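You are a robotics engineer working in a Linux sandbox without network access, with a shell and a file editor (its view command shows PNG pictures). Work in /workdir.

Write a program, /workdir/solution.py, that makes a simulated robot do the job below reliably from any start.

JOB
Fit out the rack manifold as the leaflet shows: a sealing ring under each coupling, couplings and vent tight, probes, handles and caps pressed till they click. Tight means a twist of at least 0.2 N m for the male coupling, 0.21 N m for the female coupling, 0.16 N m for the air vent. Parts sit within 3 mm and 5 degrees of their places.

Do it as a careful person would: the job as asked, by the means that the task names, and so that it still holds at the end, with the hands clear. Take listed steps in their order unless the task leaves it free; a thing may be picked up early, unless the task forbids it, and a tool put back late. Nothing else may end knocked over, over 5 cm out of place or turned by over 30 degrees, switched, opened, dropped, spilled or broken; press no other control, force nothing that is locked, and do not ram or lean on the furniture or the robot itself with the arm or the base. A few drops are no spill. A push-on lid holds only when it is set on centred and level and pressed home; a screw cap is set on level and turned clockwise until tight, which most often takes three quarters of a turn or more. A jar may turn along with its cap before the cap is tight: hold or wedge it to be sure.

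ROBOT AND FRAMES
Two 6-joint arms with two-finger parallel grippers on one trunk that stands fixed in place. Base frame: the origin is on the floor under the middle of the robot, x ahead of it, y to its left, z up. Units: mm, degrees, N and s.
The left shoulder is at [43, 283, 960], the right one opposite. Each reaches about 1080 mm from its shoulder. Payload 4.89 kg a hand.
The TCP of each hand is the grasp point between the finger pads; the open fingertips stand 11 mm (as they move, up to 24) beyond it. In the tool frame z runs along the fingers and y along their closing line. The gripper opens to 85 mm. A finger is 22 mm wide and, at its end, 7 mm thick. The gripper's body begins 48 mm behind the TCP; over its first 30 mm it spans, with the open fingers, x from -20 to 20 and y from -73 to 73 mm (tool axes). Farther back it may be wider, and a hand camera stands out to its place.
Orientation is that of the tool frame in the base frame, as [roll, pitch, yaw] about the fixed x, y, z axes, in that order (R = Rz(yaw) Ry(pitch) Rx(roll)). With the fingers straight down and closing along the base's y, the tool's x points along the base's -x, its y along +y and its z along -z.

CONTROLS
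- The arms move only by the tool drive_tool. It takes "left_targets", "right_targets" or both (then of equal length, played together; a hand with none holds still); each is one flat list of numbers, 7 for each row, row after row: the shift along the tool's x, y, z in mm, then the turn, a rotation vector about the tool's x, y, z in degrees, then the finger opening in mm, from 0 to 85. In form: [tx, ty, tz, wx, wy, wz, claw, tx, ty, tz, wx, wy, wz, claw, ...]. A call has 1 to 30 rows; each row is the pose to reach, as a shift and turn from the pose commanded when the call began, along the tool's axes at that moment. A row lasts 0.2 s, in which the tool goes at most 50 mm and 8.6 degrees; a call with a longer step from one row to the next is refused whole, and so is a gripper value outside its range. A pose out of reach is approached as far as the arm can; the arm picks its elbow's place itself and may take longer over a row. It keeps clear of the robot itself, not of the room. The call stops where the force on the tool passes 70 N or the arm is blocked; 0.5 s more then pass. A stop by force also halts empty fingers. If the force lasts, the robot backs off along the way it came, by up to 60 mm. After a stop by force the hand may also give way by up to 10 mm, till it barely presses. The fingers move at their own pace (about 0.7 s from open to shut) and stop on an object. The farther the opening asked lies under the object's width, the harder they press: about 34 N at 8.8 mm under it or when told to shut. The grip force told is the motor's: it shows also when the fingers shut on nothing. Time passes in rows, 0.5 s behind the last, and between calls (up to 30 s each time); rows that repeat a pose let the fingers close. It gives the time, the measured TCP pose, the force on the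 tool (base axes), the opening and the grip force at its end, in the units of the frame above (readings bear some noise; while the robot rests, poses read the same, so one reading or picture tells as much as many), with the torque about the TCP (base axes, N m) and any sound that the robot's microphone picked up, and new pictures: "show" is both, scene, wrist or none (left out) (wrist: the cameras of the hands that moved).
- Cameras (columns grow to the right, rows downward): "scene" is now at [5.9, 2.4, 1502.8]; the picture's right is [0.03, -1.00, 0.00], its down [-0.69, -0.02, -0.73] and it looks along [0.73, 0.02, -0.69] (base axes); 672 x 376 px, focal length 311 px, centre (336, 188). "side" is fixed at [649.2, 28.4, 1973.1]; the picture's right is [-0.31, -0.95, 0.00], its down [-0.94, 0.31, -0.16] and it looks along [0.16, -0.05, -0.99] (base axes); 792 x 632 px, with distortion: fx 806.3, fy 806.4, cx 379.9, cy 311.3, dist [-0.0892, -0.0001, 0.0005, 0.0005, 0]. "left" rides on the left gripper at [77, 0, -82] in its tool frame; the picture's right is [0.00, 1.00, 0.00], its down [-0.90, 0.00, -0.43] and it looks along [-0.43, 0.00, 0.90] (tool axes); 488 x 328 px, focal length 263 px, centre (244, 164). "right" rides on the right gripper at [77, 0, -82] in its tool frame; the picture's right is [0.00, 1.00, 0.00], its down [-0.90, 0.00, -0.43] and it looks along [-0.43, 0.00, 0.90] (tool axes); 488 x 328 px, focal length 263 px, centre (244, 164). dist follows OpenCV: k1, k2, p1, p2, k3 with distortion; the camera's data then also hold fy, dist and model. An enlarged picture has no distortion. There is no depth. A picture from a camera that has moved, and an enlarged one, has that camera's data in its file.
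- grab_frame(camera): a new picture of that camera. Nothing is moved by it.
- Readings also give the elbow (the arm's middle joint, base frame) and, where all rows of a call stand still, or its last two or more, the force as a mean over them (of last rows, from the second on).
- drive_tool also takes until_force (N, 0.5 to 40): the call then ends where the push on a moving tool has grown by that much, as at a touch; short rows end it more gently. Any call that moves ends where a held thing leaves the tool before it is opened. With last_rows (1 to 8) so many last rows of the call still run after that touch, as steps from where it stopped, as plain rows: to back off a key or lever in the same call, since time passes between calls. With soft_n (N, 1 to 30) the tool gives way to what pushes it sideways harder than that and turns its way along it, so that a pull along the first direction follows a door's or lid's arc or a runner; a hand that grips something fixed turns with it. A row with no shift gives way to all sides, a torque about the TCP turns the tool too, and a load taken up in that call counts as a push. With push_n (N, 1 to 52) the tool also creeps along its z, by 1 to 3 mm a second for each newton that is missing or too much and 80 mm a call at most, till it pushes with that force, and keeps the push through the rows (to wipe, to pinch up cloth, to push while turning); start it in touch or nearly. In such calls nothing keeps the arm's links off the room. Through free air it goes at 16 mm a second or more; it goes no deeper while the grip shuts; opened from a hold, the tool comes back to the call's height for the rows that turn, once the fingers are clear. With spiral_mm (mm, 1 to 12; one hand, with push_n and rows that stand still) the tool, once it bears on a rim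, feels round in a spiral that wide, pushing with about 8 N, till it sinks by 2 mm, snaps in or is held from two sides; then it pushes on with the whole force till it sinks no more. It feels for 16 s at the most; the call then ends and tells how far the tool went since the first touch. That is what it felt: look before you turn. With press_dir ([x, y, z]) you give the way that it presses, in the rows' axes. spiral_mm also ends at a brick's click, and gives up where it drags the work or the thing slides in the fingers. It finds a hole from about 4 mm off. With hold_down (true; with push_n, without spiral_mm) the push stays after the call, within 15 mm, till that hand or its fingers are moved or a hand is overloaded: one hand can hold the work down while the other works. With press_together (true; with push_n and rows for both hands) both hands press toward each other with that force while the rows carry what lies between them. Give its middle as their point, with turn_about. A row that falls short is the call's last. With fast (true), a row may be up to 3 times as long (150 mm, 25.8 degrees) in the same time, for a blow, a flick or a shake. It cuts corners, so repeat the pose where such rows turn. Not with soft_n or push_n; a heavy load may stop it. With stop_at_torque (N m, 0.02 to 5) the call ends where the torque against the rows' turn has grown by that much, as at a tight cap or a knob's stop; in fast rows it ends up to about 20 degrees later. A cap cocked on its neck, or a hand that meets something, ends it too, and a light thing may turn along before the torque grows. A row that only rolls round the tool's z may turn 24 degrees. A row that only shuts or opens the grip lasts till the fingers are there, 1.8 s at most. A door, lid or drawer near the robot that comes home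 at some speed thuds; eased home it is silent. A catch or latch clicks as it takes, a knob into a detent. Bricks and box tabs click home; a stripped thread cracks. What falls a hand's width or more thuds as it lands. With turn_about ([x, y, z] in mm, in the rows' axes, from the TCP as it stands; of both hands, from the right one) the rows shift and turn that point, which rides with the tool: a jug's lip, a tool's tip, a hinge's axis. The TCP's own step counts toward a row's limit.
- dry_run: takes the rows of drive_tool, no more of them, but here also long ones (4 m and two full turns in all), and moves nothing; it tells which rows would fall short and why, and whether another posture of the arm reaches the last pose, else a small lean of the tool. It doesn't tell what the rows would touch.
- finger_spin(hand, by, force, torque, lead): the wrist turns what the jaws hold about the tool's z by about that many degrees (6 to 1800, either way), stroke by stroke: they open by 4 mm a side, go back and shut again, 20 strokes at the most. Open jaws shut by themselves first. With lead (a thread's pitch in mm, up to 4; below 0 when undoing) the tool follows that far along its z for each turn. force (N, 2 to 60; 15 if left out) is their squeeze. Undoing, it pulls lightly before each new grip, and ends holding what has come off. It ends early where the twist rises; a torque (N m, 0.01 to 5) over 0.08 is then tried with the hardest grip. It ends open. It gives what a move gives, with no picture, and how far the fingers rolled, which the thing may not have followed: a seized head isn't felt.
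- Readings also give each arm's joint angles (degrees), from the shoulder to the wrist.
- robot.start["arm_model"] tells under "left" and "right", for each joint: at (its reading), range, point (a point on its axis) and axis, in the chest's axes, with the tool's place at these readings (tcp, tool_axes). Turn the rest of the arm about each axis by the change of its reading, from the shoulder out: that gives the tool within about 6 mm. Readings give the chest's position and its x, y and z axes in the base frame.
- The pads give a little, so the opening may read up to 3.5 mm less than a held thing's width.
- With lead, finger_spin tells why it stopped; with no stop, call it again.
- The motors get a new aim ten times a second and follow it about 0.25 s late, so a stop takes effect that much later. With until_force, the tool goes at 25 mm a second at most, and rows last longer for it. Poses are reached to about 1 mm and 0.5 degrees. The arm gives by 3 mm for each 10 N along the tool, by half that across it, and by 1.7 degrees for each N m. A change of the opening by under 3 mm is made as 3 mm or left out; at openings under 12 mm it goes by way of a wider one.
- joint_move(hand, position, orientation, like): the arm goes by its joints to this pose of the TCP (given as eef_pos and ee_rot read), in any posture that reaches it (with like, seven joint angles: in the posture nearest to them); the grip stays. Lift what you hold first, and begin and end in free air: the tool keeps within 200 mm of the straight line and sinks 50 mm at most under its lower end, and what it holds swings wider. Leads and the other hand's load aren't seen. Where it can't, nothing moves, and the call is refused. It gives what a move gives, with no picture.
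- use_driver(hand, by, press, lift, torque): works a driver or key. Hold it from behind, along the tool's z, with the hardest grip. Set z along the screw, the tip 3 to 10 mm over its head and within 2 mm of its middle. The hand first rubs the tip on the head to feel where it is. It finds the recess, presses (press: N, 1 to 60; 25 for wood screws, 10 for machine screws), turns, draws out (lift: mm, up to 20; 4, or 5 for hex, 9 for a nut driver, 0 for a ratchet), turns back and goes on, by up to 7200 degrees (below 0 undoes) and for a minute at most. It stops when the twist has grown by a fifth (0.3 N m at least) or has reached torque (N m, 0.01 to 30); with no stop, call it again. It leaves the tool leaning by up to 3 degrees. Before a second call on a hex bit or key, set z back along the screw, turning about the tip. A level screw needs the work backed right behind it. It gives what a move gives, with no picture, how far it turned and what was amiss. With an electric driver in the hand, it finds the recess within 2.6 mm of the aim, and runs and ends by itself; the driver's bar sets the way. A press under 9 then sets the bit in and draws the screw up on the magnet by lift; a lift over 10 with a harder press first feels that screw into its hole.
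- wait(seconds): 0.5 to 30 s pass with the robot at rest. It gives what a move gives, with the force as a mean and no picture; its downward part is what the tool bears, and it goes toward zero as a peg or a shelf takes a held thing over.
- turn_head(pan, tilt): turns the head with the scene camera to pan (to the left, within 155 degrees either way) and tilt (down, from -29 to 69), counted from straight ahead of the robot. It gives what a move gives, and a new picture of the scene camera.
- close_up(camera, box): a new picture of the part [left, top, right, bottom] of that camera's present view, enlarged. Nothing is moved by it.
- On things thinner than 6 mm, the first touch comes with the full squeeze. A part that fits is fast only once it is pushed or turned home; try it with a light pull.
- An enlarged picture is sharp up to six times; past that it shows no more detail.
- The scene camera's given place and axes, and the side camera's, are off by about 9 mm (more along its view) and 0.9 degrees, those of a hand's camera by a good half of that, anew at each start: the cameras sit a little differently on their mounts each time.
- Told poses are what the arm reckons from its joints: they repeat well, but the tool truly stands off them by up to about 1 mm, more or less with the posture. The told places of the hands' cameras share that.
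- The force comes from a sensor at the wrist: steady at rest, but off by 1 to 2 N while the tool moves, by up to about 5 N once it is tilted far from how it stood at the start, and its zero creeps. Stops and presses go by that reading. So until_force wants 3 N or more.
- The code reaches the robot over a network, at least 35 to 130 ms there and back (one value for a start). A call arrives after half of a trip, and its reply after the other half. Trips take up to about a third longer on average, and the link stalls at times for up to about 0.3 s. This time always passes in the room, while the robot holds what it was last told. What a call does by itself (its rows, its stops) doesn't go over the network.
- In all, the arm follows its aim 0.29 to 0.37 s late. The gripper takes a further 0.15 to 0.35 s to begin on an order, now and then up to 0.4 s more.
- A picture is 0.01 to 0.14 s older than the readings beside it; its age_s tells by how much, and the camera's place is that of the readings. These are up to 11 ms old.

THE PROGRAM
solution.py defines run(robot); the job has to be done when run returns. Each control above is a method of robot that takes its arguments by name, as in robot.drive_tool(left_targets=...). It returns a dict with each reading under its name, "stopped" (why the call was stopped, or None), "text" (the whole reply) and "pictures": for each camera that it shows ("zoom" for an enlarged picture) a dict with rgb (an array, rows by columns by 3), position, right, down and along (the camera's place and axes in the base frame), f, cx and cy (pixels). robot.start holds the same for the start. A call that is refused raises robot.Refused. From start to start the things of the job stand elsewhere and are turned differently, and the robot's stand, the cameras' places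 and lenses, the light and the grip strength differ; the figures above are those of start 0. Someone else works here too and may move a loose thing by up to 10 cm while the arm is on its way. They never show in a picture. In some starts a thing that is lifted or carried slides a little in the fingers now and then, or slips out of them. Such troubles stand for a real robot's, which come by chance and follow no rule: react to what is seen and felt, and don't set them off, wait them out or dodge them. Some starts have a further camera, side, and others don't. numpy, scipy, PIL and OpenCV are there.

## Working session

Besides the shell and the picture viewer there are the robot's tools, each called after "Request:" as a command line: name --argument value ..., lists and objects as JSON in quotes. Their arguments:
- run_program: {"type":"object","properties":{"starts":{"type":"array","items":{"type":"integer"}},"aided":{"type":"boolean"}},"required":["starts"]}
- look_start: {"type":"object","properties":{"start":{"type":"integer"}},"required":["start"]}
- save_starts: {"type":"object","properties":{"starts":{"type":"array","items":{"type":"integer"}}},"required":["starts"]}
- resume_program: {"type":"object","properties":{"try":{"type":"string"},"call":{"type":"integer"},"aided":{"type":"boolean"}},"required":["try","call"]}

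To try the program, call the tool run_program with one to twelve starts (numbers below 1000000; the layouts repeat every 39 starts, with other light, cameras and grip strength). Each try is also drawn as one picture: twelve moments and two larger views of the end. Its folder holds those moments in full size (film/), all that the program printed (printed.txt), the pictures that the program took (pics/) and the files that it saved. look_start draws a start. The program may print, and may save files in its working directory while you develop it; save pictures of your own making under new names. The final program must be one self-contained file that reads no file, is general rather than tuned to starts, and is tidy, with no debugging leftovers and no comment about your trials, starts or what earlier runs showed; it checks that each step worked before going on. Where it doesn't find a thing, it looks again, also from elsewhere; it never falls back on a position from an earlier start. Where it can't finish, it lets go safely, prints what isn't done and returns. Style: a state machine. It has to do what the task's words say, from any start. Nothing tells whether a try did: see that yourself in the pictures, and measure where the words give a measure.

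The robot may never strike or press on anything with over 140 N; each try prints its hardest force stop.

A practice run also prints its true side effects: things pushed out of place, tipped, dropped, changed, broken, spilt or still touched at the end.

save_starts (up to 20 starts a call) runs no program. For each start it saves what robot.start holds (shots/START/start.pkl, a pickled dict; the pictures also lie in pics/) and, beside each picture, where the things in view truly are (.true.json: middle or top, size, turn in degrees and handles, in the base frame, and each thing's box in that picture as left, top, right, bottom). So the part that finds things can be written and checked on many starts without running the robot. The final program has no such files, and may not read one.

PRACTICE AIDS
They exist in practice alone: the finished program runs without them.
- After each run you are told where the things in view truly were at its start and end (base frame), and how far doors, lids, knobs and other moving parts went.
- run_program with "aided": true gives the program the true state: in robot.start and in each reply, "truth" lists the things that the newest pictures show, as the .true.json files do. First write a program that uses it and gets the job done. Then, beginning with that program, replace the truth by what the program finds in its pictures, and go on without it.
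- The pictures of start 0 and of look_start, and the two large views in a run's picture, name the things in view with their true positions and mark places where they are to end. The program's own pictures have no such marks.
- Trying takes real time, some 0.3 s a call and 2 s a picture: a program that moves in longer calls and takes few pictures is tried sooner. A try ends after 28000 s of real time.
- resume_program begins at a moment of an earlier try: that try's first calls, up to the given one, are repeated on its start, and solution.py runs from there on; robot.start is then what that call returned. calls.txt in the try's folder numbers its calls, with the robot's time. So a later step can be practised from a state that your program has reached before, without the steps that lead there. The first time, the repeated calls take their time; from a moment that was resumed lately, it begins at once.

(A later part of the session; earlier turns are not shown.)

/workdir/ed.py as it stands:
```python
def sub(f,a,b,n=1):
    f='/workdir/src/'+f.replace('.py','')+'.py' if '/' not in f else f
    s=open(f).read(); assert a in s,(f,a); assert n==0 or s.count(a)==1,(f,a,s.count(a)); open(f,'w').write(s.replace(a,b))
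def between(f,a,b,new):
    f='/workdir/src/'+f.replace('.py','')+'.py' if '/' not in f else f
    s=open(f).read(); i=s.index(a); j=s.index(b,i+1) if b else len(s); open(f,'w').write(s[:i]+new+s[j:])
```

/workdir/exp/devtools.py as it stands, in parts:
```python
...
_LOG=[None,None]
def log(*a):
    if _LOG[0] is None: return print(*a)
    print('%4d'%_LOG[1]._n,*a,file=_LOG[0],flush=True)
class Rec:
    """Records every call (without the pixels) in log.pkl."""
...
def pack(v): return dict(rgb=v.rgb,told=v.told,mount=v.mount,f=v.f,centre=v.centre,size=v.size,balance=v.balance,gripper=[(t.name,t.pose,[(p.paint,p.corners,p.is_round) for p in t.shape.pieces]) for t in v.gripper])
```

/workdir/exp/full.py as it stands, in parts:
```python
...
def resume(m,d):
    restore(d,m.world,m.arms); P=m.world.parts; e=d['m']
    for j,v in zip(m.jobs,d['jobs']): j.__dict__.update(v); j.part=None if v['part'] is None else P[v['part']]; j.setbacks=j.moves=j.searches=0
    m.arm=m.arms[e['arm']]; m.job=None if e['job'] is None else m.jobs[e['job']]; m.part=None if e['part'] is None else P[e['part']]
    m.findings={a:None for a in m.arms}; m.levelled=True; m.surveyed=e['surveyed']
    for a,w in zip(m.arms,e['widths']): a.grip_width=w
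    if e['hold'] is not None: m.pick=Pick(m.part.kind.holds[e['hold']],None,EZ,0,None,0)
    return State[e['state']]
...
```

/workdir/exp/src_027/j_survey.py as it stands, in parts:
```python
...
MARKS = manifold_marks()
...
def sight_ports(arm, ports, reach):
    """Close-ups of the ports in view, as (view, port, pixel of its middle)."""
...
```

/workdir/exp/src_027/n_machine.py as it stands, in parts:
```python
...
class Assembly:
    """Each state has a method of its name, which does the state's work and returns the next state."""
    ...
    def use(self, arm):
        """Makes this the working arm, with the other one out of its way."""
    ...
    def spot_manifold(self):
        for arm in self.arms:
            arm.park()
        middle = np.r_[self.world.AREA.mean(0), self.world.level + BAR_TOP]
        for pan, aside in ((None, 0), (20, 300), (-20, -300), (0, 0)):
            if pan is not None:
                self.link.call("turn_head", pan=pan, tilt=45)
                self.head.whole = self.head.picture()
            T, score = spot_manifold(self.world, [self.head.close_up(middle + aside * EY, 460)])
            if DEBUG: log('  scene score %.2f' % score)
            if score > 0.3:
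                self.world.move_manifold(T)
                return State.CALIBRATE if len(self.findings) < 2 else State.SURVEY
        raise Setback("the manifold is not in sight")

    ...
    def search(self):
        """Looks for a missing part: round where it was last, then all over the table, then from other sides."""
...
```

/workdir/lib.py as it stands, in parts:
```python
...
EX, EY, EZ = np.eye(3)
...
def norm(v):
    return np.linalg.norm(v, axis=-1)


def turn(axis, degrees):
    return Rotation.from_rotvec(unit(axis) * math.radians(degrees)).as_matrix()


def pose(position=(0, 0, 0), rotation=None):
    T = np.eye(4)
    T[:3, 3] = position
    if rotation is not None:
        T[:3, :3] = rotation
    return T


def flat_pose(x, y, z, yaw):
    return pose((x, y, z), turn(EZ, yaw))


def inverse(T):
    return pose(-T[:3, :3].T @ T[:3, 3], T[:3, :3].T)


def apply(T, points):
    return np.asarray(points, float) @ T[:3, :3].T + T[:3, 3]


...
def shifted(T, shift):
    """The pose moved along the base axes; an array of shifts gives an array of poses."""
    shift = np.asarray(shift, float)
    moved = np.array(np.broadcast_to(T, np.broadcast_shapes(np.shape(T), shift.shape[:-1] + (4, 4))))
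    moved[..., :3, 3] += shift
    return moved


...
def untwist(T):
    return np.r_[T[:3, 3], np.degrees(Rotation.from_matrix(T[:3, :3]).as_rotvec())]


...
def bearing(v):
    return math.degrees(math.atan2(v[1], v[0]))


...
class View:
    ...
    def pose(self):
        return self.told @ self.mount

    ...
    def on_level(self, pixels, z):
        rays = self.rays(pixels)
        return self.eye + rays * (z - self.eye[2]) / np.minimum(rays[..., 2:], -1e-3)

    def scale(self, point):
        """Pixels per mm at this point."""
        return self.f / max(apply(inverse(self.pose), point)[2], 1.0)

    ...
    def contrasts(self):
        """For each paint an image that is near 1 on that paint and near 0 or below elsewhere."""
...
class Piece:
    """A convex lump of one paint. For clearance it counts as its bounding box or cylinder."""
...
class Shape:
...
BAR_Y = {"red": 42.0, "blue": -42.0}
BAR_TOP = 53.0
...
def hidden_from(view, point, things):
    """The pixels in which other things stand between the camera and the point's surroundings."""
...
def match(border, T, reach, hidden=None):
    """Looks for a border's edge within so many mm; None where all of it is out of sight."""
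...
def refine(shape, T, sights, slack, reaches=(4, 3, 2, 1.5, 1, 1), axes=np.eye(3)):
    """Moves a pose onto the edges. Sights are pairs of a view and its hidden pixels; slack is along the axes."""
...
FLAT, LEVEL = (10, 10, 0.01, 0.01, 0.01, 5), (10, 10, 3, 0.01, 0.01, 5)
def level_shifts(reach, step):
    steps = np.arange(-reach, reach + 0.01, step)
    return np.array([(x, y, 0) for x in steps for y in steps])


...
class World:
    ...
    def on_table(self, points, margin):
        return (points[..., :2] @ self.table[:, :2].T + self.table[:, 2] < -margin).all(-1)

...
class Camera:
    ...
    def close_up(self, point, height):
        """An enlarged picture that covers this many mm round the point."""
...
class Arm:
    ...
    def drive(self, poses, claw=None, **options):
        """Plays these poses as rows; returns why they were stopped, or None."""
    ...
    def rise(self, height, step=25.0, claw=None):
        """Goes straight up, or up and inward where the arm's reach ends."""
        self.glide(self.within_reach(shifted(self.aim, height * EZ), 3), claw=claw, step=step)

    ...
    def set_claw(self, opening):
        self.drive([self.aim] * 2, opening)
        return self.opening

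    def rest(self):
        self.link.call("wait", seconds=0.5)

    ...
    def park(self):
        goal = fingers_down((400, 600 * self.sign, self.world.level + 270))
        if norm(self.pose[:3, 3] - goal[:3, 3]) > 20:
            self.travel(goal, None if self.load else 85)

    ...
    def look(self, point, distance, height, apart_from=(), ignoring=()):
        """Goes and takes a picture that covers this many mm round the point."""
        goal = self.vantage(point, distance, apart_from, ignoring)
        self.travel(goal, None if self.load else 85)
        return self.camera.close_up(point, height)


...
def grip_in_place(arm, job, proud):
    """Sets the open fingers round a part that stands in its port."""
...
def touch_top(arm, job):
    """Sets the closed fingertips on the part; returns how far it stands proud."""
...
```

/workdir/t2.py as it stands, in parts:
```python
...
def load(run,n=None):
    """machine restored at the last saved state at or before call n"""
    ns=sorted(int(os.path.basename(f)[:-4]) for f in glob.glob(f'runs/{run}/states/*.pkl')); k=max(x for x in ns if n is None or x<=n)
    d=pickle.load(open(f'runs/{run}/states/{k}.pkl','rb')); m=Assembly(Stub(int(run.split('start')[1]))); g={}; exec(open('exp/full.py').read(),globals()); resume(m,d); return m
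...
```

```bash
cd /workdir; for d in runs/02[347]_start*; do echo -n "${d:5}: "; grep 'scene score' $d/debug.txt | awk '{printf "%s:%s ",$1,$4}'; echo; done | cut -c1-200; ls runs/028_start41/pics | head -8; grep -n "def spot_manifold" -A48 src/j_survey.py
```

```text
023_start10: 3:0.84 
023_start12: 3:0.88 857:0.72 918:0.73 979:0.74 1040:0.73 
023_start14: 3:0.89 1222:0.39 1338:0.39 1400:0.39 
023_start15: 3:0.47 
023_start17: 3:0.89 1051:0.62 
023_start18: 3:0.85 
023_start19: 3:0.51 810:0.52 
023_start20: 3:0.47 
023_start4: 3:0.86 
023_start5: 3:0.44 
023_start6: 3:0.87 
023_start7: 3:0.51 
024_start22: 3:0.50 
024_start24: 3:0.79 
024_start26: 3:0.86 815:0.86 932:0.86 1017:0.86 1217:0.76 1313:0.76 1400:0.76 1487:0.76 1574:0.76 
024_start27: 3:0.87 824:0.75 912:0.75 1005:0.75 
024_start28: 3:0.54 
024_start29: 3:0.90 
024_start31: 3:0.48 682:0.49 
024_start32: 3:0.88 87:0.88 126:0.87 
024_start33: 3:0.48 
024_start34: 3:0.46 
024_start36: 3:0.80 
024_start38: 3:0.75 
027_start39: 3:0.52 
027_start40: 3:0.77 
027_start41: 3:0.83 
027_start47: 3:0.47 
027_start48: 3:0.51 
027_start50: 3:0.88 
027_start52: 3:0.38 
027_start55: 3:0.44 
027_start60: 3:0.45 
027_start62: 3:0.47 
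027_start64: 3:0.52 
027_start69: 3:0.87 
1307_scene.json
1307_scene.png
1308_left.json
1308_left.png
1309_right.json
1309_right.png
1428_zoom.json
1428_zoom.png
10:def spot_manifold(world, views):
11-    """The manifold's pose by its coloured bands and valves, and how well they match."""
12-    band = MARKS.pieces[0].middle
13-    shifts = level_shifts(12, 3.0)
14-    results = [(None, 0.0)]
15-    for view in views:
16-        patches = {}
17-        for colour in BAR_Y:
18-            _, _, stats, centres = cv2.connectedComponentsWithStats((view.contrasts[colour] > 0.5).astype(np.uint8))
19-            points = view.on_level(centres[1:], world.level + BAR_TOP)
20-            sizes = stats[1:, cv2.CC_STAT_AREA] / np.array([view.scale(p) for p in points]) ** 2
21-            patches[colour] = points[world.on_table(points, 0) & (sizes > 120)] if len(points) else []
22-        for red, blue in itertools.product(patches["red"], patches["blue"]):
23-            if abs(norm(red - blue) - 2 * BAR_Y["red"]) < 28:
24-                sights = [(v, hidden_from(v, red, [])) for v in views if v.shows((red + blue) / 2)]
25-                starts = [pose(red, turn(EZ, bearing(red - blue) - 90 + yaw)) @ pose(-band) for yaw in range(-20, 21, 4)]
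26-                for score, T in search(MARKS, [shifted(T, (world.level - T[2, 3]) * EZ) for T in starts], shifts, sights, 1):
27-                    results.append((refine(MARKS, T, sights, FLAT), score))
28-    return max(results, key=lambda r: r[1])
29-
30-
31-def sight_ports(arm, ports, reach):
32-    """Close-ups of the ports in view, as (view, port, pixel of its middle)."""
33-    world, found = arm.world, []
34-    for port in ports:
35-        centre = world.place(port)
36-        if arm.camera.outlook().shows(centre, 25):
37-            view = arm.camera.close_up(centre, 2 * (port.rims[1][0] + reach) + 8)
38-            at, support = find_rims(view, centre, port.rims, reach, hidden_from(view, centre, world.known(world.manifold)))
39-            if support > 0.4:
40-                found.append((view, port, view.project(at)))
41-    return found
42-
43-
44-def solve_mount(arm, sightings):
45-    """Fits the camera's mount and the manifold's pose to the sightings; returns the typical miss in mm.
46-
47-    While the sightings are few, the mount stays near the one that the robot tells.
48-    """
49-    world = arm.world
50-    before, firmness = world.manifold.pose, 0.6 if len(sightings) < 6 else 0.15
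51-
52-    def misses(x):
53-        mount, T = twist(x[:6]), before @ flat_pose(*x[6:])
54-        out = []
55-        for view, port, pixel in sightings:
56-            view.mount, point = mount, apply(T, port.top)
57-            out.append((view.project(point) - pixel) / view.scale(point))
58-        return np.concatenate(out)
```

```bash
cd /workdir && ls runs/028_start41/pics | sed -n '7,22p' | tr '\n' ' '; grep -n "^MARKS" -B1 -A6 src/*.py | cut -c1-200; sed -n '1,9p;58,140p' src/j_survey.py
```

```text
1428_zoom.json 1428_zoom.png 1429_scene.json 1429_scene.png 1430_scene.json 1430_scene.png 1431_zoom.json 1431_zoom.png 1432_scene.json 1432_scene.png 1433_scene.json 1433_scene.png 1434_zoom.json 1434_zoom.png 1435_scene.json 1435_scene.png src/j_survey.py-6-
src/j_survey.py:7:MARKS = manifold_marks()
src/j_survey.py-8-
src/j_survey.py-9-
src/j_survey.py-10-def spot_manifold(world, views):
src/j_survey.py-11-    """The manifold's pose by its coloured bands and valves, and how well they match."""
src/j_survey.py-12-    band = MARKS.pieces[0].middle
src/j_survey.py-13-    shifts = level_shifts(12, 3.0)


# ---------------------------------------------------------------------------
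# Finding the manifold, calibrating the hand cameras on it, and surveying the table
# ---------------------------------------------------------------------------

MARKS = manifold_marks()


        return np.concatenate(out)

    slack = np.array([6, 6, 12, 0.7, 0.7, 0.7, 30, 30, 0.01, 5])
    fit = least_squares(lambda x: np.r_[misses(x), firmness * x / slack], np.r_[untwist(arm.camera.mount), np.zeros(4)],
                        loss="soft_l1", f_scale=0.3)
    arm.camera.mount = twist(fit.x[:6])
    world.move_manifold(before @ flat_pose(*fit.x[6:]))
    return float(np.percentile(abs(misses(fit.x)), 80))


def find_manifold(arm):
    """Looks at the place where the manifold should be and finds its rough pose."""
    world, eyes = arm.world, []
    for distance in (330, 420):
        view = arm.look(apply(world.manifold.pose, MARKS.middle * (0.5, 1, 1)), distance, 0.9 * distance, eyes)
        T, score = spot_manifold(world, [view])
        if score > 0.35:
            world.move_manifold(T)
            return view
        eyes.append(view.eye)
    raise Setback(f"the {arm.name} camera does not see the manifold")


def fingertips_on(arm, point):
    """The handiest pose with the closed fingertips on this point, or None."""
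    poses = shifted(spins(15) @ fingers_down(finger_tip(0) * EZ), point)
    usable = poses[arm.model.reaches(shifted(poses, 22 * EZ), 3)]
    for T in sorted(usable, key=arm.effort):
        if arm.room([T], 0, arm.world.known(), spacing=7.0, fingers=False) > 6:
            return T
    return None


def touch_down(arm, T, give):
    """Lowers the fingertips from over this pose; returns how much higher than it they touched."""
    arm.settle(shifted(T, give * EZ))
    if not arm.feel(shifted(T, -give * EZ), 4, 1.2):
        return -math.inf
    return arm.pose[2, 3] - T[2, 3]


def touch_level(arm):
    """Takes the table's height from a touch on the manifold; returns the point that was touched."""
    world = arm.world
    for port in [*WELLS.values(), *VALVES.values()]:
        T = fingertips_on(arm, world.place(port))
        if T is not None:
            arm.travel(shifted(T, 22 * EZ), 0)
            error = touch_down(arm, T, 10)
            arm.rise(30)
            if math.isfinite(error):
                world.level += error
                world.move_manifold(shifted(world.manifold.pose, error * EZ))
                return world.place(port)
    return world.manifold.middle


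def touch_table(arm, spot):
    """Feels the table at a free spot, since the arm's reckoning of heights changes with its span."""
    T = fingertips_on(arm, spot)
    if T is not None:
        arm.travel(shifted(T, 22 * EZ), 0)
        error = touch_down(arm, T, 6)
        if DEBUG: log('  table', arm.name, spot, 'error %.1f' % error, arm.heights)
        if abs(error) < 3.5:
            arm.correct(spot, -error * EZ)
        arm.rise(30)


def calibrate(arm):
    """Finds how the hand's camera sits; returns the manifold's pose as this arm has it, and where it was touched."""
    world = arm.world
    arm.camera.mount = np.eye(4)
    arm.camera.balance = colour_balance(find_manifold(arm).rgb)
    spot = min((apply(world.manifold.pose, (x, 0, 66.6)) for x in (0, 30, 60, 90)),
               key=lambda p: abs(arm.span(p) - 700))
    out = unit((spot - arm.base) * (1, 1, 0))
    side = np.cross(EZ, out)
    ports = sorted(RIMMED_PORTS, key=lambda port: norm(world.place(port) - spot))[:5]
    sightings = []
    for ahead, aside, distance, roll, lean in ((0, 0, 150, 0, 0), (0, 55, 150, 100, 0), (-60, 0, 150, 180, 0),
                                               (0, -55, 150, -100, 0), (0, 0, 110, -100, 25), (0, 0, 75, 60, 0)):
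        R = turn(-side, lean) @ frame(-EZ, heading(bearing(side) + roll))
```

View /workdir/runs/028_start41/pics/1428_zoom.png

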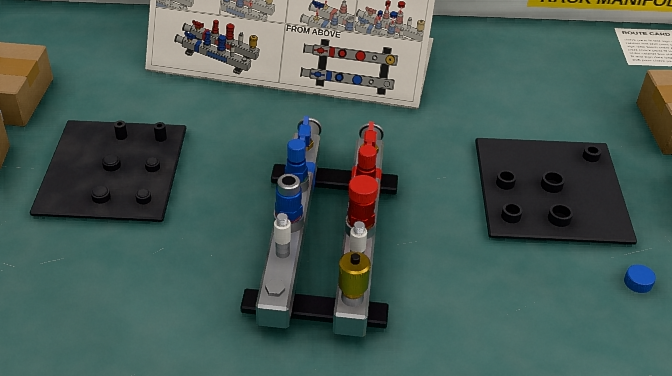

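```bash
cd /workdir && cat src/d_shapes.py | sed -n 1,135p; grep -n "def manifold_marks" -B22 -A14 src/f_parts.py
```

```text
# ---------------------------------------------------------------------------
# Shapes. A part's z runs from the end that goes down to the end that stays up.
# ---------------------------------------------------------------------------

class Piece:
    """A convex lump of one paint. For clearance it counts as its bounding box or cylinder."""

    def __init__(self, paint, corners, is_round=False):
        self.paint, self.corners, self.is_round = paint, np.asarray(corners, float), is_round
        low, high = self.corners.min(0), self.corners.max(0)
        self.middle, self.half = (low + high) / 2, (high - low) / 2
        if is_round:
            self.half[:2] = self.half[:2].max()


def circle(radius, z, x=0.0, y=0.0, count=32):
    a = np.arange(count) * 2 * np.pi / count + np.pi / 2
    return np.stack([x + radius * np.cos(a), y + radius * np.sin(a), np.full(count, z)], 1)


def barrel(paint, diameter, low, high, x=0.0, y=0.0, bevel=0.0):
    r = diameter / 2
    levels = [(r, low + bevel), (r, high - bevel)] + ([(r - bevel, low), (r - bevel, high)] if bevel else [])
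    return Piece(paint, np.vstack([circle(radius, z, x, y) for radius, z in levels]), True)


def nut(paint, across, low, high, x=0.0, y=0.0):
    return Piece(paint, np.vstack([circle(across / math.sqrt(3), z, x, y, 6) for z in (low, high)]), True)


def block(paint, xs, ys, zs):
    return Piece(paint, [(x, y, z) for x in xs for y in ys for z in zs])


def prism(paint, axis, ends, outline):
    return Piece(paint, [np.insert(np.array(corner, float), axis, end) for corner in outline for end in ends])


class Shape:
    def __init__(self, *pieces):
        self.pieces = pieces
        self.middles = np.array([p.middle for p in pieces], np.float32)
        self.halves = np.array([p.half for p in pieces], np.float32)
        self.rounds = np.array([p.is_round for p in pieces])
        self.corners = np.vstack([p.corners for p in pieces])
        self.low, self.high = self.corners.min(0), self.corners.max(0)
        self.middle = (self.low + self.high) / 2
        self.radius = norm(self.corners - self.middle).max()
        self.skins = {}

    def gaps(self, points):
        """The signed distance of each point from each piece."""
        q = np.abs(np.asarray(points, np.float32)[..., None, :] - self.middles)
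        x = np.where(self.rounds, np.hypot(q[..., 0], q[..., 1]), q[..., 0]) - self.halves[:, 0]
        y = np.where(self.rounds, np.float32(-1e3), q[..., 1] - self.halves[:, 1])
        z = q[..., 2] - self.halves[:, 2]
        deepest = np.maximum(np.maximum(x, y), z)
        return np.where(deepest < 0, deepest, np.sqrt(x.clip(0) ** 2 + y.clip(0) ** 2 + z.clip(0) ** 2))

    def skin(self, spacing):
        """Points all over the surface, about this far apart."""
        if spacing not in self.skins:
            found = []
            for piece in self.pieces:
                for a, b, c in piece.corners[ConvexHull(piece.corners).simplices]:
                    n = math.ceil(2 * max(norm(b - a), norm(c - a), norm(c - b)) / spacing)
                    i, j = np.nonzero(np.add.outer(np.arange(n + 1), np.arange(n + 1)) <= n)
                    found.append(a + np.outer(i / n, b - a) + np.outer(j / n, c - a))
            points = np.vstack(found)
            points = points[np.argsort(-norm(points - self.middle))]
            points = points[np.unique(np.floor(points / spacing), axis=0, return_index=True)[1]]
            self.skins[spacing] = np.vstack([points] + [p.corners for p in self.pieces if len(p.corners) < 30])
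        return self.skins[spacing]


class Thing:
    """A shape in the room; its pose is None while its whereabouts are unknown."""

    def __init__(self, name, shape, at=None):
        self.name, self.shape, self.pose = name, shape, at

    @property
    def middle(self):
        return apply(self.pose, self.shape.middle)

    def gaps(self, points):
        return self.shape.gaps(apply(inverse(self.pose), points))


def male_coupling(colour):
    return Shape(barrel("steel", 16.4, 0, 11, bevel=0.8), nut(colour, 24, 11, 25), barrel(colour, 22, 25, 37),
                 barrel("steel", 12, 37, 57, bevel=0.8), barrel("black", 7, 57, 57.02))


def female_coupling(colour):
    return Shape(barrel("steel", 20.6, 0, 11, bevel=0.8), nut(colour, 28, 11, 25), barrel(colour, 28.6, 25, 48, bevel=0.8),
                 barrel("steel", 24.6, 48, 61, bevel=1.1), barrel("black", 15.8, 61, 61.02))


def air_vent(colour):
    return Shape(barrel(colour, 12.6, 0, 10), nut(colour, 20, 10, 18), barrel(colour, 32, 18, 56, bevel=2.5),
                 barrel("black", 10, 56, 63.5))


def probe(colour):
    return Shape(barrel("steel", 6, 0, 19), barrel(colour, 18, 19, 45.5, bevel=0.8), barrel("steel", 12, 45.5, 55))


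def valve_handle(colour):
    wing = np.array([(10, 2.2), (22.2, 8.8), (25, 12.8), (25, 21), (22.5, 23.2), (10, 17.8)])
    crown = [(side * y, z) for y, z in ((6.7, 12.4), (6.7, 18.2), (5, 20)) for side in (-1, 1)]
    return Shape(block(colour, (-11.3, 11.3), (-7.5, 7.5), (0, 12.4)), prism(colour, 0, (-10.5, 10.5), crown),
                 *(prism(colour, 1, (-3.7, 3.7), wing * (side, 1)) for side in (-1, 1)))


def dust_cap(diameter, height):
    return lambda colour: Shape(barrel(colour, diameter, 0, height, bevel=0.5))


def sealing_ring(outer, inner):
    return lambda colour: Shape(barrel(colour, outer, 0, 2.8), barrel("hole", inner, -0.01, 2.81))


BAR_Y = {"red": 42.0, "blue": -42.0}
BAR_TOP = 53.0
FOOTPRINT = np.array([(-104.0, -82, 0), (143, -82, 0), (143, 82, 0), (-104, 82, 0)])
VALVE_X, MALE_X, FEMALE_X, WELL_X, VENT_X = -104.0, -26.7, 38.2, 88.1, 142.9


def manifold_shape():
    pieces = [block("black", xs, (-82, 82), (0, 17)) for xs in ((-104, -75), (113.5, 143))]
    for colour, y in BAR_Y.items():
        def section(half, grown=0.0):
```

```bash
cd /workdir && cat src/e_fitting.py
```

```text
# ---------------------------------------------------------------------------
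# Fitting shapes to pictures
# ---------------------------------------------------------------------------

def hull_of(view, points):
    """The outline of a convex lump in a picture: its pixels and the indices of the points."""
    pixels = view.project(points).clip(-2e4, 2e4)
    order = cv2.convexHull(pixels.astype(np.float32), returnPoints=False)[:, 0]
    return pixels[order], order


def fill(image, pixels, value):
    cv2.fillConvexPoly(image, np.round(pixels * 16).astype(np.int32), value, shift=4)


def cover(view, lumps, margin):
    """The pixels that these convex lumps cover, widened by a margin in pixels."""
    mask = np.zeros(view.rgb.shape[:2], np.uint8)
    for points in lumps:
        if (apply(inverse(view.pose), points)[:, 2] > 5).any():
            fill(mask, hull_of(view, points)[0], 1)
    return cv2.distanceTransform(1 - mask, cv2.DIST_L2, 3) <= margin


def lookup(image, pixels, outside=0):
    p = np.round(pixels).astype(int)
    within = ((p >= 0) & (p < image.shape[1::-1])).all(-1)
    p = p * within[..., None]
    return np.where(within, image[p[..., 1], p[..., 0]], outside)


def hidden_from(view, point, things):
    """The pixels in which other things stand between the camera and the point's surroundings."""
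    line = point + np.outer(np.geomspace(2, 0.85 * norm(view.eye - point), 24), unit(view.eye - point))
    lumps = []
    for thing in list(things) + view.gripper:
        gaps = thing.gaps(line)
        ahead = gaps.min(0) < np.minimum(gaps[0] - 0.7, 70)
        lumps += [apply(thing.pose, piece.corners) for piece, near in zip(thing.shape.pieces, ahead) if near]
    return cover(view, lumps, 1.5 + 0.8 * view.scale(point))


@dataclass
class Border:
    """Points of a shape that lie on the border of one paint in one picture."""
    view: View
    paint: str
    points: np.ndarray
    pixels: np.ndarray
    normals: np.ndarray


def draw(shape, T, view, spacing):
    """The picture of a shape as the numbers of its pieces, and the borders of its paints."""
    eye = apply(inverse(T), view.eye)
    labels = np.zeros(view.rgb.shape[:2], np.uint8)
    hulls = [hull_of(view, apply(T, piece.corners)) for piece in shape.pieces]
    distance = np.maximum(abs(eye[2] - shape.middles[:, 2]) - shape.halves[:, 2], 0) + 1e-3 * norm(eye - shape.middles)
    paints = np.array([""] + [piece.paint for piece in shape.pieces])
    for k in sorted(range(len(hulls)), key=lambda k: (paints[k + 1] == "hole", -distance[k])):
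        fill(labels, hulls[k][0], k + 1)
    step = max(spacing * view.scale(apply(T, shape.middle)), 2.0)
    borders = []
    for k, (piece, (pixels, order)) in enumerate(zip(shape.pieces, hulls)):
        sides = np.roll(pixels, -1, 0) - pixels
        ends = np.cumsum(norm(sides))
        if piece.paint == "hole" or ends[-1] < 4:
            continue
        at = np.linspace(0, ends[-1], int(np.clip(ends[-1] / step, 6, 200)), endpoint=False)
        i = np.searchsorted(ends, at, side="right")
        corners = piece.corners[order]
        left = ((ends[i] - at) / norm(sides[i]))[:, None]
        points = corners[i] * left + np.roll(corners, -1, 0)[i] * (1 - left)
        p, n = view.project(apply(T, points)), unit(sides[i][:, ::-1] * (1, -1))
        inner, outer = lookup(labels, p - 1.6 * n, k + 1), lookup(labels, p + 1.6 * n)
        seen = (inner == k + 1) & (paints[outer] != piece.paint) & ((outer == 0) | (piece.paint != "steel"))
        borders.append(Border(view, piece.paint, points[seen], p[seen], n[seen]))
    return labels, [b for b in borders if len(b.points)]


@dataclass
class Match:
    """Border points, where the picture has them, and how much each counts."""
    view: View
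    points: np.ndarray
    pixels: np.ndarray
    normals: np.ndarray
    weights: np.ndarray

    def misses(self, T):
        """How far each point lies off its edge, in mm."""
        placed = apply(T, self.points)
        return ((self.view.project(placed) - self.pixels) * self.normals).sum(1) / self.view.scale(placed[0])


def match(border, T, reach, hidden=None):
    """Looks for a border's edge within so many mm; None where all of it is out of sight."""
    view = border.view
    seen = view.shows(apply(T, border.points), 3)
    if hidden is not None:
        seen &= ~lookup(hidden, border.pixels, True)
    if not seen.any():
        return None
    pixels, normals = border.pixels[seen], border.normals[seen]
    scale = view.scale(apply(T, border.points[0]))
    offsets, strength = find_edges(view.edges(border.paint), pixels, normals, max(reach * scale, 1.5))
    weights = ((strength - 0.1) / 0.25).clip(0, 1) * min(scale / 2, 1) * (0.35 if border.paint == "steel" else 1)
    return Match(view, border.points[seen], pixels + normals * offsets[:, None], normals, weights)


def adjust(misses, start, slack, weights, noise):
    """Robust least squares from the start; slack is the expected size of each parameter."""
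    x, slack = np.array(start, float), np.asarray(slack, float)
    r = misses(x)
    J = np.stack([(misses(x + 0.01 * e) - r) / 0.01 for e in np.eye(len(x))], 1)
    for _ in range(4):
        left = r + J @ (x - start)
        w = weights / (noise ** 2 + left ** 2) / 6
        x = x - np.linalg.solve((J.T * w) @ J + np.diag(slack ** -2), (J.T * w) @ left + x / slack ** 2)
    return x


def refine(shape, T, sights, slack, reaches=(4, 3, 2, 1.5, 1, 1), axes=np.eye(3)):
    """Moves a pose onto the edges. Sights are pairs of a view and its hidden pixels; slack is along the axes."""
    pivot = pose(apply(T, shape.middle), axes)
    rest = inverse(pivot) @ T
    moved = lambda x: pivot @ twist(x) @ rest
    x = np.zeros(6)
    for reach in reaches:
        at = moved(x)
        matches = [match(border, at, reach, hidden) for view, hidden in sights
                   for border in draw(shape, at, view, shape.radius / 14)[1]]
        matches = [m for m in matches if m]
        if not matches:
            break

        def misses(x):
            at = moved(x)
            return np.concatenate([m.misses(at) for m in matches])
        x = adjust(misses, x, slack, np.concatenate([m.weights for m in matches]), reach / 4)
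    return moved(x)


def judge(shape, T, sights):
    """How well a pose explains the pictures, from 0 to 1, and the share of the shape that is in sight."""
    right = area = backed = length = in_sight = 0.0
    for view, hidden in sights:
        labels, borders = draw(shape, T, view, shape.radius / 14)
        scale = view.scale(apply(T, shape.middle))
        whole = view.shows(apply(T, shape.corners)).mean()
        in_sight = max(in_sight, whole * (~hidden)[labels > 0].mean() if labels.any() else 0.0)
        for k, piece in enumerate(shape.pieces):
            values = view.contrasts.get(piece.paint, labels)[(labels == k + 1) & ~hidden]
            if piece.paint != "hole":
                weight = (0.5 if piece.paint in ("steel", "black") else 1.0) / scale ** 2
                right, area = right + weight * (values > 0.4).sum(), area + weight * len(values)
        for m in filter(None, (match(border, T, 2.0, hidden) for border in borders)):
            on_edge = np.exp(-(m.misses(T) / (0.7 + 0.8 / scale)) ** 2)
            worth = max(m.weights.max(), 0.2)
            backed, length = backed + (on_edge * m.weights).sum(), length + worth * len(on_edge)
    return (right / area * backed / length if area and length else 0.0), in_sight


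def stand_out(shape, poses, sights):
    """For two rival poses, how much the pixels that only one of them covers differ from their surroundings."""
    scores = np.zeros(2)
    for view, hidden in sights:
        scale = view.scale(apply(poses[0], shape.middle))
        masks = [draw(shape, T, view, 9)[0] > 0 for T in poses]
        away = [cv2.distanceTransform(np.uint8(~mask), cv2.DIST_L2, 3) / scale for mask in masks]
        own = [masks[k] & (away[1 - k] > 0.8) & ~hidden for k in (0, 1)]
        around = (abs(np.minimum(*away) - 3.5) < 2) & ~hidden
        if min(own[0].sum(), own[1].sum(), around.sum()) > 20:
            logs = np.log(view.colours)
            tones = np.dstack([logs.mean(2), 3 * (logs[..., 0] - logs[..., 1]), 3 * (logs[..., 2] - logs[..., 1])])
            palette = cKDTree(tones[around])
            scores += [palette.query(tones[mask], [around.sum() // 20])[0].clip(0, 0.5).mean() for mask in own]
    return scores


def search(shape, starts, shifts, sights, keep):
    """The poses that fit best among these, each tried with all the shifts."""
    blurred, found = {}, []
    for T in starts:
        score, count = np.zeros(len(shifts)), np.zeros(len(shifts))
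        middle = apply(T, shape.middle)
        for k, (view, hidden) in enumerate(sights):
            scale = view.scale(middle)
            moves = (view.project(middle + shifts) - view.project(middle))[:, None]
            for border in draw(shape, T, view, shape.radius / 7)[1]:
                if (k, border.paint) not in blurred:
                    image = cv2.GaussianBlur(view.share(border.paint), (0, 0), max(shape.radius / 35 * scale, 0.5))
                    blurred[k, border.paint] = np.where(hidden, np.nan, image)
                image, step = blurred[k, border.paint], border.normals * scale * min(shape.radius / 12, 6)
                inner, outer = (lookup(image, border.pixels + moves + side * step, np.nan) for side in (-1, 1))
                gain = inner - outer + 0.3 * (inner - 1)
                weight = 0.6 if border.paint == "steel" else 1.0
                score, count = score + weight * np.nansum(gain, 1), count + weight * (0.7 * np.isfinite(gain) + 0.3).sum(1)
        best = np.argmax(score / np.maximum(count, 1))
        found.append((score[best] / max(count[best], 1), shifted(T, shifts[best])))
    return sorted(found, key=lambda f: -f[0])[:keep]


FLAT, LEVEL = (10, 10, 0.01, 0.01, 0.01, 5), (10, 10, 3, 0.01, 0.01, 5)


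def level_shifts(reach, step):
    steps = np.arange(-reach, reach + 0.01, step)
    return np.array([(x, y, 0) for x in steps for y in steps])


def find_upright(shape, T, sights, reach, yaws=(0,)):
    """The pose on the same level near this one that fits best, and how good it is."""
    start = search(shape, [T @ flat_pose(0, 0, 0, yaw) for yaw in yaws], level_shifts(reach, 1.0), sights, 1)[0][1]
    T = refine(shape, start, sights, FLAT, (2, 1.5, 1, 1))
    return T, judge(shape, T, sights)[0]


def find_rims(view, centre, rims, reach, hidden):
    """Where concentric rims (radius, height) lie near this centre, and the share of them that shows an edge."""
    scale, ray = view.scale(centre), unit(centre - view.eye)
    points = np.vstack([circle(radius, z, count=48) for radius, z in rims])
    tangents = unit(np.cross(EZ, points))
    normals = unit(view.project(centre + points + 0.1 * tangents) - view.project(centre + points))[:, ::-1] * (1, -1)
    light = np.log(cv2.GaussianBlur(view.colours.mean(2), (0, 0), max(0.14 * scale, 0.8)))
    slopes = [np.where(hidden, 0, cv2.Sobel(light, cv2.CV_32F, *way) * scale / 8) for way in ((1, 0), (0, 1))]
    steps = np.arange(-reach * scale, reach * scale + 1, max(0.3 * scale, 1.0))
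    moves = np.stack(np.meshgrid(steps, steps), -1).reshape(-1, 1, 2)
    best = (-1.0, centre)
    for depth in np.arange(-1.5, 1.6, 0.75) * reach * (reach > 4):
        at = centre + ray * depth
        pixels = view.project(at + points)[::2] + moves
        slope = sum(lookup(s, pixels) * normals[::2, k] for k, s in enumerate(slopes))
        score = np.minimum(abs(slope), 0.15).mean(1)
        if score.max() > best[0]:
            found = view.eye + view.rays(view.project(at) + moves[score.argmax(), 0]) * norm(at - view.eye)
            best = (score.max(), found)
    at, support = best[1], 0.0
    for near in (0.7, 0.5, 0.4):
        pixels = view.project(at + points)
        offsets, strength = find_edges(np.log(view.colours), pixels, normals, max(near * scale, 1.2))
        weights = ((strength - 0.04) / 0.12).clip(0, 1) * ~lookup(hidden, pixels, True)
        edge = Match(view, points, pixels + normals * offsets[:, None], normals, weights)
        at = at + adjust(lambda x: edge.misses(pose(at + x)), np.zeros(3), (3, 3, 3), weights, 0.15)
        support = (weights * (abs(edge.misses(pose(at))) < 0.1 + 0.7 / scale)).mean()
    return view.on_level(view.project(at), centre[2]), support
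```

```bash
cd /workdir && sed -n 135,175p src/d_shapes.py; cat src/g_world.py | sed -n 1,110p; sed -n 140,215p src/j_survey.py
```

```text
        def section(half, grown=0.0):
            a, b = half + grown, half - 3 + grown
            return [(y + p * s, 35 + q * t) for p, q in ((a, b), (b, a)) for s in (-1, 1) for t in (-1, 1)]
        pieces += [prism("steel", 0, (-132, 166), section(18)), prism("steel", 0, (-167, -132), section(16)),
                   prism(colour, 0, (-73.2, -55), section(18, 0.2)), block(colour, (-25, 75), (y - 18.2, y - 18), (24, 46)),
                   nut("brass", 21, BAR_TOP, 59, VALVE_X, y),
                   block("brass", (VALVE_X - 4.5, VALVE_X + 4.5), (y - 2.5, y + 2.5), (59, 71)),
                   barrel("steel", 30.9, BAR_TOP, 66.6, MALE_X, y), barrel("steel", 35.3, BAR_TOP, 66.6, FEMALE_X, y),
                   barrel("steel", 16, BAR_TOP, 74, WELL_X, y), barrel("steel", 24.1, BAR_TOP, 64, VENT_X, y)]
    return Shape(*pieces)


def manifold_marks():
    """The coloured bands and the valves, by which the manifold is recognised."""
    return Shape(*(piece for colour, y in BAR_Y.items() for piece in (
        block(colour, (-73.2, -55), (y - 18, y + 18), (BAR_TOP - 4, BAR_TOP)), nut("brass", 21, BAR_TOP, 59, VALVE_X, y))))


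VALVE = Shape(nut("brass", 21, BAR_TOP, 59), block("brass", (-4.5, 4.5), (-2.5, 2.5), (59, 71)))


def tray_shape(length, width, *posts):
    return Shape(block("black", (-length / 2, length / 2), (-width / 2, width / 2), (0, 10)),
                 *(barrel("black", diameter, 10, top, x, y) for diameter, top, x, y in posts))


RING_TRAY = tray_shape(191, 170, *((d, 20, x, y) for x in (-62, 0) for d, y in ((25, 0), (20, -55))),
                       (16, 30, 62, 0), (16, 30, 62, -55))
SOCKET_TRAY = tray_shape(190, 178, *((d, 20, x, y) for x in (-62, 0) for d, y in ((28.5, 0), (24, 60))), (22, 20, 62, -61))
CARTON = Shape(block("tan", (-59, 59), (-79, 79), (0, 63)))
LEAFLET = Shape(*(block("print", (15 * k, 15 * k + 60), (-210, 210), (0, 26 * k + 26)) for k in range(10)))


def finger_tip(opening):
    """How far the fingertips stand beyond the TCP."""
    return math.sqrt(57 ** 2 - (opening / 2 - 5.5) ** 2) - 32.7


@functools.lru_cache(None)
def finger_shape(opening):
    tip, w = finger_tip(opening), opening / 2


# ---------------------------------------------------------------------------
# What is known of the table and the things on it
# ---------------------------------------------------------------------------

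DEBUG = False


class World:
    AREA = np.array([(400.0, -720.0), (1160.0, 720.0)])
    MISTAKEN_FOR = {"red": ("red",), "blue": ("blue",), "brass": ("brass", "orange", "tan"),
                    "orange": ("orange", "brass", "tan", "red"), "green": ("green", "brass"),
                    "white": ("white", "steel", "tan", "print", "hand")}

    def __init__(self):
        self.level = 740.0
        self.manifold = Thing("manifold", manifold_shape())
        self.fixtures, self.reserved = [], []
        self.table = ConvexHull(list(itertools.product(*self.AREA.T))).equations
        self.parts = make_parts()

    def known(self, *without):
        return [t for t in [self.manifold] + self.fixtures + self.parts if t.pose is not None and t not in without]

    def loose(self):
        return [part for part in self.parts if part.seat is None]

    def place(self, port):
        return apply(self.manifold.pose, port.top)

    def move_manifold(self, T):
        self.manifold.pose = T
        for part in self.parts:
            if part.seat is not None:
                part.pose = T @ part.seat

    def gaps(self, points, things, limit=25.0):
        """The distance of each point from these things, up to the limit."""
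        flat = np.reshape(points, (-1, 3))
        gaps = np.full(len(flat), limit)
        low, high = flat.min(0), flat.max(0)
        for thing in things:
            if norm(thing.middle - thing.middle.clip(low, high)) < thing.shape.radius + limit:
                local = apply(inverse(thing.pose), flat)
                near = ((local > thing.shape.low - limit) & (local < thing.shape.high + limit)).all(1)
                gaps[near] = np.minimum(gaps[near], thing.shape.gaps(local[near]).min(-1))
        return gaps.reshape(np.shape(points)[:-1])

    def clearance(self, points, things, limit=25.0):
        return np.minimum(self.gaps(points, things, limit), points[..., 2] - self.level)

    def on_table(self, points, margin):
        return (points[..., :2] @ self.table[:, :2].T + self.table[:, 2] < -margin).all(-1)

    def sights(self, views, point, *without):
        """The views that show this point best, one for each eye, each with its hidden pixels."""
        def worth(view):
            centred = 1 - (abs(view.project(point) / view.size * 2 - 1) ** 4).max()
            return view.scale(point) * centred
        best = {tuple(np.round(v.eye / 20)): v for v in sorted((v for v in views if v.shows(point, 2)), key=worth)}
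        return [(view, hidden_from(view, point, self.known(*without))) for view in sorted(best.values(), key=worth)[::-1][:3]]

    def settle(self, part, start, sights, thorough=False):
        """The part's best pose near this one, how good it is and how much of it is in sight."""
        lean = 2 if part.kind in RINGS else 18 if len(sights) > 1 else 6
        slack = (8, 8, 6 if len(sights) > 1 else 2, lean, lean, 25)
        pivot = pose(apply(start, part.shape.middle))
        tilts = [(0, 0)] + [(a, b) for a in (-22, 0, 22) for b in (-22, 0, 22) if thorough and (a or b)]
        results = []
        for a, b in tilts:
            T = pivot @ twist([0, 0, 2 * bool(a or b), a, b, 0]) @ inverse(pivot) @ start
            T = refine(part.shape, T, sights, slack)
            quality, seen = judge(part.shape, T, sights)
            sunk = -self.clearance(apply(T, part.shape.skin(5.0)), [self.manifold] + self.fixtures, 3.0).min()
            results.append((T, quality - 0.05 * max(sunk - 2.5, 0) - 0.01 * bool(a or b), seen))
        return max(results, key=lambda r: r[1])

    def rested(self, part):
        """The pose near the part's own in which it rests flat on what is under it, or None."""
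        up = part.pose[2, :3]
        ups = [EZ, -EZ] + ([EY, -EY] if part.kind is HANDLE else [] if part.kind in (MALE, FEMALE) else [unit(up * (1, 1, 0))])
        level = part.pose[:3, :3] @ max(ups, key=lambda way: way @ up)
        lean = angle_between(level, EZ)
        T = pose(part.middle, turn(np.cross(level, EZ), lean) @ part.pose[:3, :3]) @ pose(-part.shape.middle)
        points = apply(T, part.shape.corners)
        sole = points[points[:, 2] < points[:, 2].min() + 0.3]
        sole = (sole + sole.mean(0)) / 2
        drop = self.clearance(sole, [self.manifold] + self.fixtures, 6.0).min()
        return shifted(T, -drop * EZ) if lean < (25 if part.kind in RINGS else 14) and abs(drop) < 5 else None

    def centre_post(self, ring):
        """Shifts the tray so that the post which bears this ring stands right under it."""
        for tray in (fixture for fixture in self.fixtures if fixture.name == "tray"):
            for post in tray.shape.pieces[1:]:
                off = ring.middle - apply(tray.pose, post.middle + post.half[2] * EZ)
                if norm(off[:2]) < 6.5 and -1 < off[2] < 7:
                    tray.pose = shifted(tray.pose, off * (1, 1, 0))

    def tidy(self, part, views):
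        """Turns a measured pose the way the part's ends show, and lays it flat where the pictures allow that."""
        sights = self.sights(views, part.middle, part)
        if part.kind in RINGS:
            self.centre_post(part)
        elif part.kind is PROBE and sights:
            T, quality, _ = self.settle(part, part.pose @ part.end_for_end(), sights)
            as_it_is, other_way = stand_out(part.shape, (part.pose, T), sights)
            if DEBUG: log('  ends', part.name, '%.2f %.2f' % (as_it_is, other_way), 'q %.2f %.2f' % (part.quality, quality))
            if quality > part.quality - 0.15 and other_way > as_it_is:
                part.pose, part.quality = T, quality
        R = turn(-side, lean) @ frame(-EZ, heading(bearing(side) + roll))
        arm.travel(arm.within_reach(pose(spot + ahead * out + aside * side - distance * R[:, 2], R)), 85)
        sightings += sight_ports(arm, ports, 18 if len(sightings) < 6 else 6)
        if sightings:
            solve_mount(arm, sightings)
    if len(sightings) < 10:
        raise Setback(f"the {arm.name} camera sees too few ports")
    touched = touch_level(arm)
    miss = solve_mount(arm, sightings)
    if DEBUG: log('calibrated', arm.name, len(sightings), 'miss %.2f' % miss, untwist(arm.camera.mount), 'level %.1f' % world.level, world.manifold.pose[:3, 3], '%.2f' % bearing(world.manifold.pose[:3, 0]))
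    if miss > 0.8:
        raise Setback(f"the {arm.name} camera's calibration does not add up")
    return world.manifold.pose, touched


def reconcile(world, findings):
    """Brings both arms' reckonings to one frame, halfway between them, unless the manifold was moved meanwhile."""
    first, second = (T for T, _ in findings.values())
    stayed = norm((first - second)[:2, 3]) < 5
    common = blend(first, second, 0.5) if stayed else shifted(second, (first - second)[2, 3] / 2 * EZ)
    for arm, (T, touched) in findings.items():
        arm.correct(touched, (common - T)[:3, 3] * (stayed, stayed, 1))
    world.level = common[2, 3]
    world.move_manifold(common)


def overview(arm):
    """Pictures of the arm's half of the table from above."""
    views, middle = [], np.clip(arm.world.manifold.middle[1], -130, 130)
    for k, y in enumerate((90, 290, 490)):
        for x in (610, 790, 970)[::-1 if k % 2 else 1]:
            views.append(arm.look(np.array([x, middle + y * arm.sign, arm.world.level]), 370, 330))
    return views


def mosaic(views, paint, z, low, high, step):
    """How surely the level z has this paint, rows along y and columns along x; NaN where no view shows it."""
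    x, y = np.meshgrid(np.arange(low[0], high[0], step), np.arange(low[1], high[1], step))
    points = np.stack([x, y, np.full_like(x, z)], -1)
    total, count = np.zeros(x.shape), np.zeros(x.shape)
    for view in views:
        pixels = view.project(points)
        hand = cover(view, [apply(t.pose, piece.corners) for t in view.gripper for piece in t.shape.pieces], 8)
        weight = ~lookup(hand, pixels, True) * view.rays(pixels)[..., 2] ** 6
        total, count = total + weight * lookup(view.share(paint), pixels), count + weight
    return np.where(count > 0, total / np.maximum(count, 1e-9), np.nan)


def spot_faces(world, views, paint, height, half, yaws, most, edge_only=False):
    """The poses of up to so many level rectangles of one paint; of a leaning board only the front edge counts."""
    step, rim = 4.0, 14.0
    low, high = world.AREA[0] - 100, world.AREA[1] + 100
    image = np.nan_to_num(mosaic(views, paint, world.level + height, low, high, step) * 2 - 1).astype(np.float32)
    span = np.arange(-int((norm(half) + 2 * rim) / step), int((norm(half) + 2 * rim) / step) + 1) * step
    grid = np.stack([*np.meshgrid(span, span), np.zeros((len(span),) * 2)], -1)
    scores = []
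    for yaw in yaws:
        local = (grid @ turn(EZ, yaw))[..., :2]
        outside = (abs(local) - half).max(-1)
        ring = (outside / step + 0.5).clip(0, 1) * (outside < rim) * ~(edge_only & (local[..., 0] > 0))
        face = (0.5 - outside / step).clip(0, 1) * np.where(outside > -rim, 1, 0.3)
        scores.append(cv2.filter2D(image, -1, 0.6 * face / face.sum() - 0.4 * ring / ring.sum(), borderType=cv2.BORDER_CONSTANT))
    scores, found = np.array(scores), []
    while len(found) < most and scores.max() > 0.5:
        k, row, column = np.unravel_index(scores.argmax(), scores.shape)
        found.append(flat_pose(low[0] + column * step, low[1] + row * step, world.level, yaws[k]))
        rows, columns = np.ogrid[:scores.shape[1], :scores.shape[2]]
        scores[:, np.hypot(rows - row, columns - column) * step < 1.8 * min(half)] = 0
    return found


def find_fixtures(world, views):
    """Finds the trays, the cartons and the leaflet."""
    def fitted(name, shape, T):
        sights = [(v, hidden_from(v, T[:3, 3], [world.manifold])) for v in views if v.shows(apply(T, shape.corners)).mean() > 0.3]
        outline = Shape(shape.pieces[0])
```

```bash
cd /workdir && cat > e_tmp.py <<'E'
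from ed import *
s=open('src/j_survey.py').read()
a=s.index('def spot_manifold(world, views):'); b=s.index('def sight_ports(')
s=s[:a]+'''def rough_poses(world, view):
    """Where the manifold may stand, going by pairs of red and blue patches as far apart as its bars."""
    patches = {}
    for colour in BAR_Y:
        _, _, stats, centres = cv2.connectedComponentsWithStats((view.contrasts[colour] > 0.5).astype(np.uint8))
        points = view.on_level(centres[1:], world.level + BAR_TOP)
        sizes = stats[1:, cv2.CC_STAT_AREA] / np.array([view.scale(p) for p in points]) ** 2
        patches[colour] = points[world.on_table(points, 0) & (sizes > 120)] if len(points) else []
    for red, blue in itertools.product(patches["red"], patches["blue"]):
        if abs(norm(red - blue) - 2 * BAR_Y["red"]) < 28:
            T = pose(red, turn(EZ, bearing(red - blue) - 90)) @ pose(-MARKS.pieces[0].middle)
            yield shifted(T, (world.level - T[2, 3]) * EZ)


def spot_manifold(world, view):
    """The manifold's pose by its coloured bands, its valves and the parts fitted so far, and how well they match."""
    fitted = [Piece(piece.paint, apply(part.seat, piece.corners)) for part in world.parts if part.seat is not None
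              for piece in part.shape.pieces if piece.paint in BAR_Y]
    marks, band = Shape(*MARKS.pieces, *fitted), pose(MARKS.pieces[0].middle)
    results = [(None, 0.0)]
    for T in [*rough_poses(world, view)] + [world.manifold.pose] * bool(fitted):
        sights = [(view, hidden_from(view, apply(T, marks.middle), []))]
        for reach, step in ((80, 5.0), (12, 3.0)) if fitted else ((12, 3.0),):
            starts = [T @ band @ flat_pose(0, 0, 0, yaw) @ inverse(band) for yaw in range(-20, 21, 4)]
            score, T = search(marks, starts, level_shifts(reach, step), sights, 1)[0]
        results.append((refine(marks, T, sights, FLAT), score))
    return max(results, key=lambda r: r[1])


'''+s[b:]
open('src/j_survey.py','w').write(s)
sub('src/j_survey.py','spot_manifold(world, [view])','spot_manifold(world, view)')
sub('src/n_machine.py','spot_manifold(self.world, [self.head.close_up(middle + aside * EY, 460)])','spot_manifold(self.world, self.head.close_up(middle + aside * EY, 460))')
E
python3 e_tmp.py; grep -n "spot_manifold(" src/*.py; cat > exp/e30.py <<'E'
def run(robot):
    global _KEEP
    d=_pickle.load(open('/workdir/runs/027_start41/states/1240.pkl','rb'))
    robot=Rec(robot,d['n']); _LOG[:]=open('debug.txt','w'),robot; _KEEP=open('keep.pkl','wb')
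    m=Assembly(robot); resume(m,d); W=m.world; arm=m.arms[1]
    for k in (15,13):
        job=m.jobs[k]; log(job)
        p=touch_top(arm,job); arm.rise(15); grip_in_place(arm,job,p)
        w=job.kind.holds[0].width; arm.set_claw(w-6); arm.rest(); log('gripped',arm.opening,arm.force,arm.pose[:3,3])
        z=arm.aim
        for dz in (1,2,3,4):
            arm.drive([shifted(z,dz*EZ)]*4); log('  pull',dz,arm.force,arm.pose[:3,3],arm.link.sounds)
        arm.drive([z]*3); arm.set_claw(w+14); arm.rise(40); touch_top(arm,job); arm.rise(30)
    M=W.manifold.pose.copy(); views=[]
    for a in m.arms[::-1]:
        m.use(a); eyes=[]
        for dist,off in ((330,(0,0,0)),(420,(0,0,0)),(330,(70,70,0)),(330,(-70,-70,0))):
            v=a.look(apply(M,MARKS.middle*(0.5,1,1))+off,dist,0.9*dist,eyes if dist==420 else []); eyes.append(v.eye); views.append(pack(v))
            t=_time.time(); T,s=spot_manifold(W,v); log('look',a.name,dist,off,'score %.2f'%s,None if T is None else untwist(inverse(M)@T),'%.1f s'%(_time.time()-t))
    for a in m.arms: a.park()
    v=m.head.close_up(np.r_[W.AREA.mean(0),W.level+BAR_TOP],460); views.append(pack(v))
    T,s=spot_manifold(W,v); log('head score %.2f'%s,None if T is None else untwist(inverse(M)@T))
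    _pickle.dump(views,open('views.pkl','wb'))
E
python3 build.py exp/e30.py; python3 namecheck.py | tail -3 | cut -c1-300; grep -n "def unpack" -A8 dev.py t*.py | head -20
```

```text
src/j_survey.py:24:def spot_manifold(world, view):
src/j_survey.py:81:        T, score = spot_manifold(world, view)
src/n_machine.py:67:    def spot_manifold(self):
src/n_machine.py:75:            T, score = spot_manifold(self.world, self.head.close_up(middle + aside * EY, 460))
unused methods ['calibrate', 'check_home', 'check_ring', 'choose_job', 'feel_seat', 'feel_table', 'finish', 'fit', 'locate', 'move_part', 'plan', 'recover', 'screw', 'search', 'shift_manifold', 'survey']
unknown attrs ['ALL_SETBACKS', 'JOB_MOVES', 'JOB_SETBACKS', 'JOB_TRIES', 'ROWS', 'ROW_DEGREES', 'ROW_MM']
unused attrs []
dev.py:63:def unpack(d):
dev.py-64-    v=View.__new__(View); v.__dict__.update(d); v.gripper=[Thing(n,Shape(*[Piece(*p) for p in ps]),T) for n,T,ps in d['gripper']]; return v
dev.py-65-def picfiles(run):
dev.py-66-    """call number -> picture file"""
dev.py-67-    fs=sorted([f for f in glob.glob(run+'/pics/*.png') if not os.path.basename(f).startswith('000')],key=lambda f:int(os.path.basename(f).split('_')[0]))
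dev.py-68-    pic={}; i=0
dev.py-69-    for n,name,kw,r in calls(run):
dev.py-70-        if name=='start': continue
dev.py-71-        for c in r.get('pictures',{}):
```

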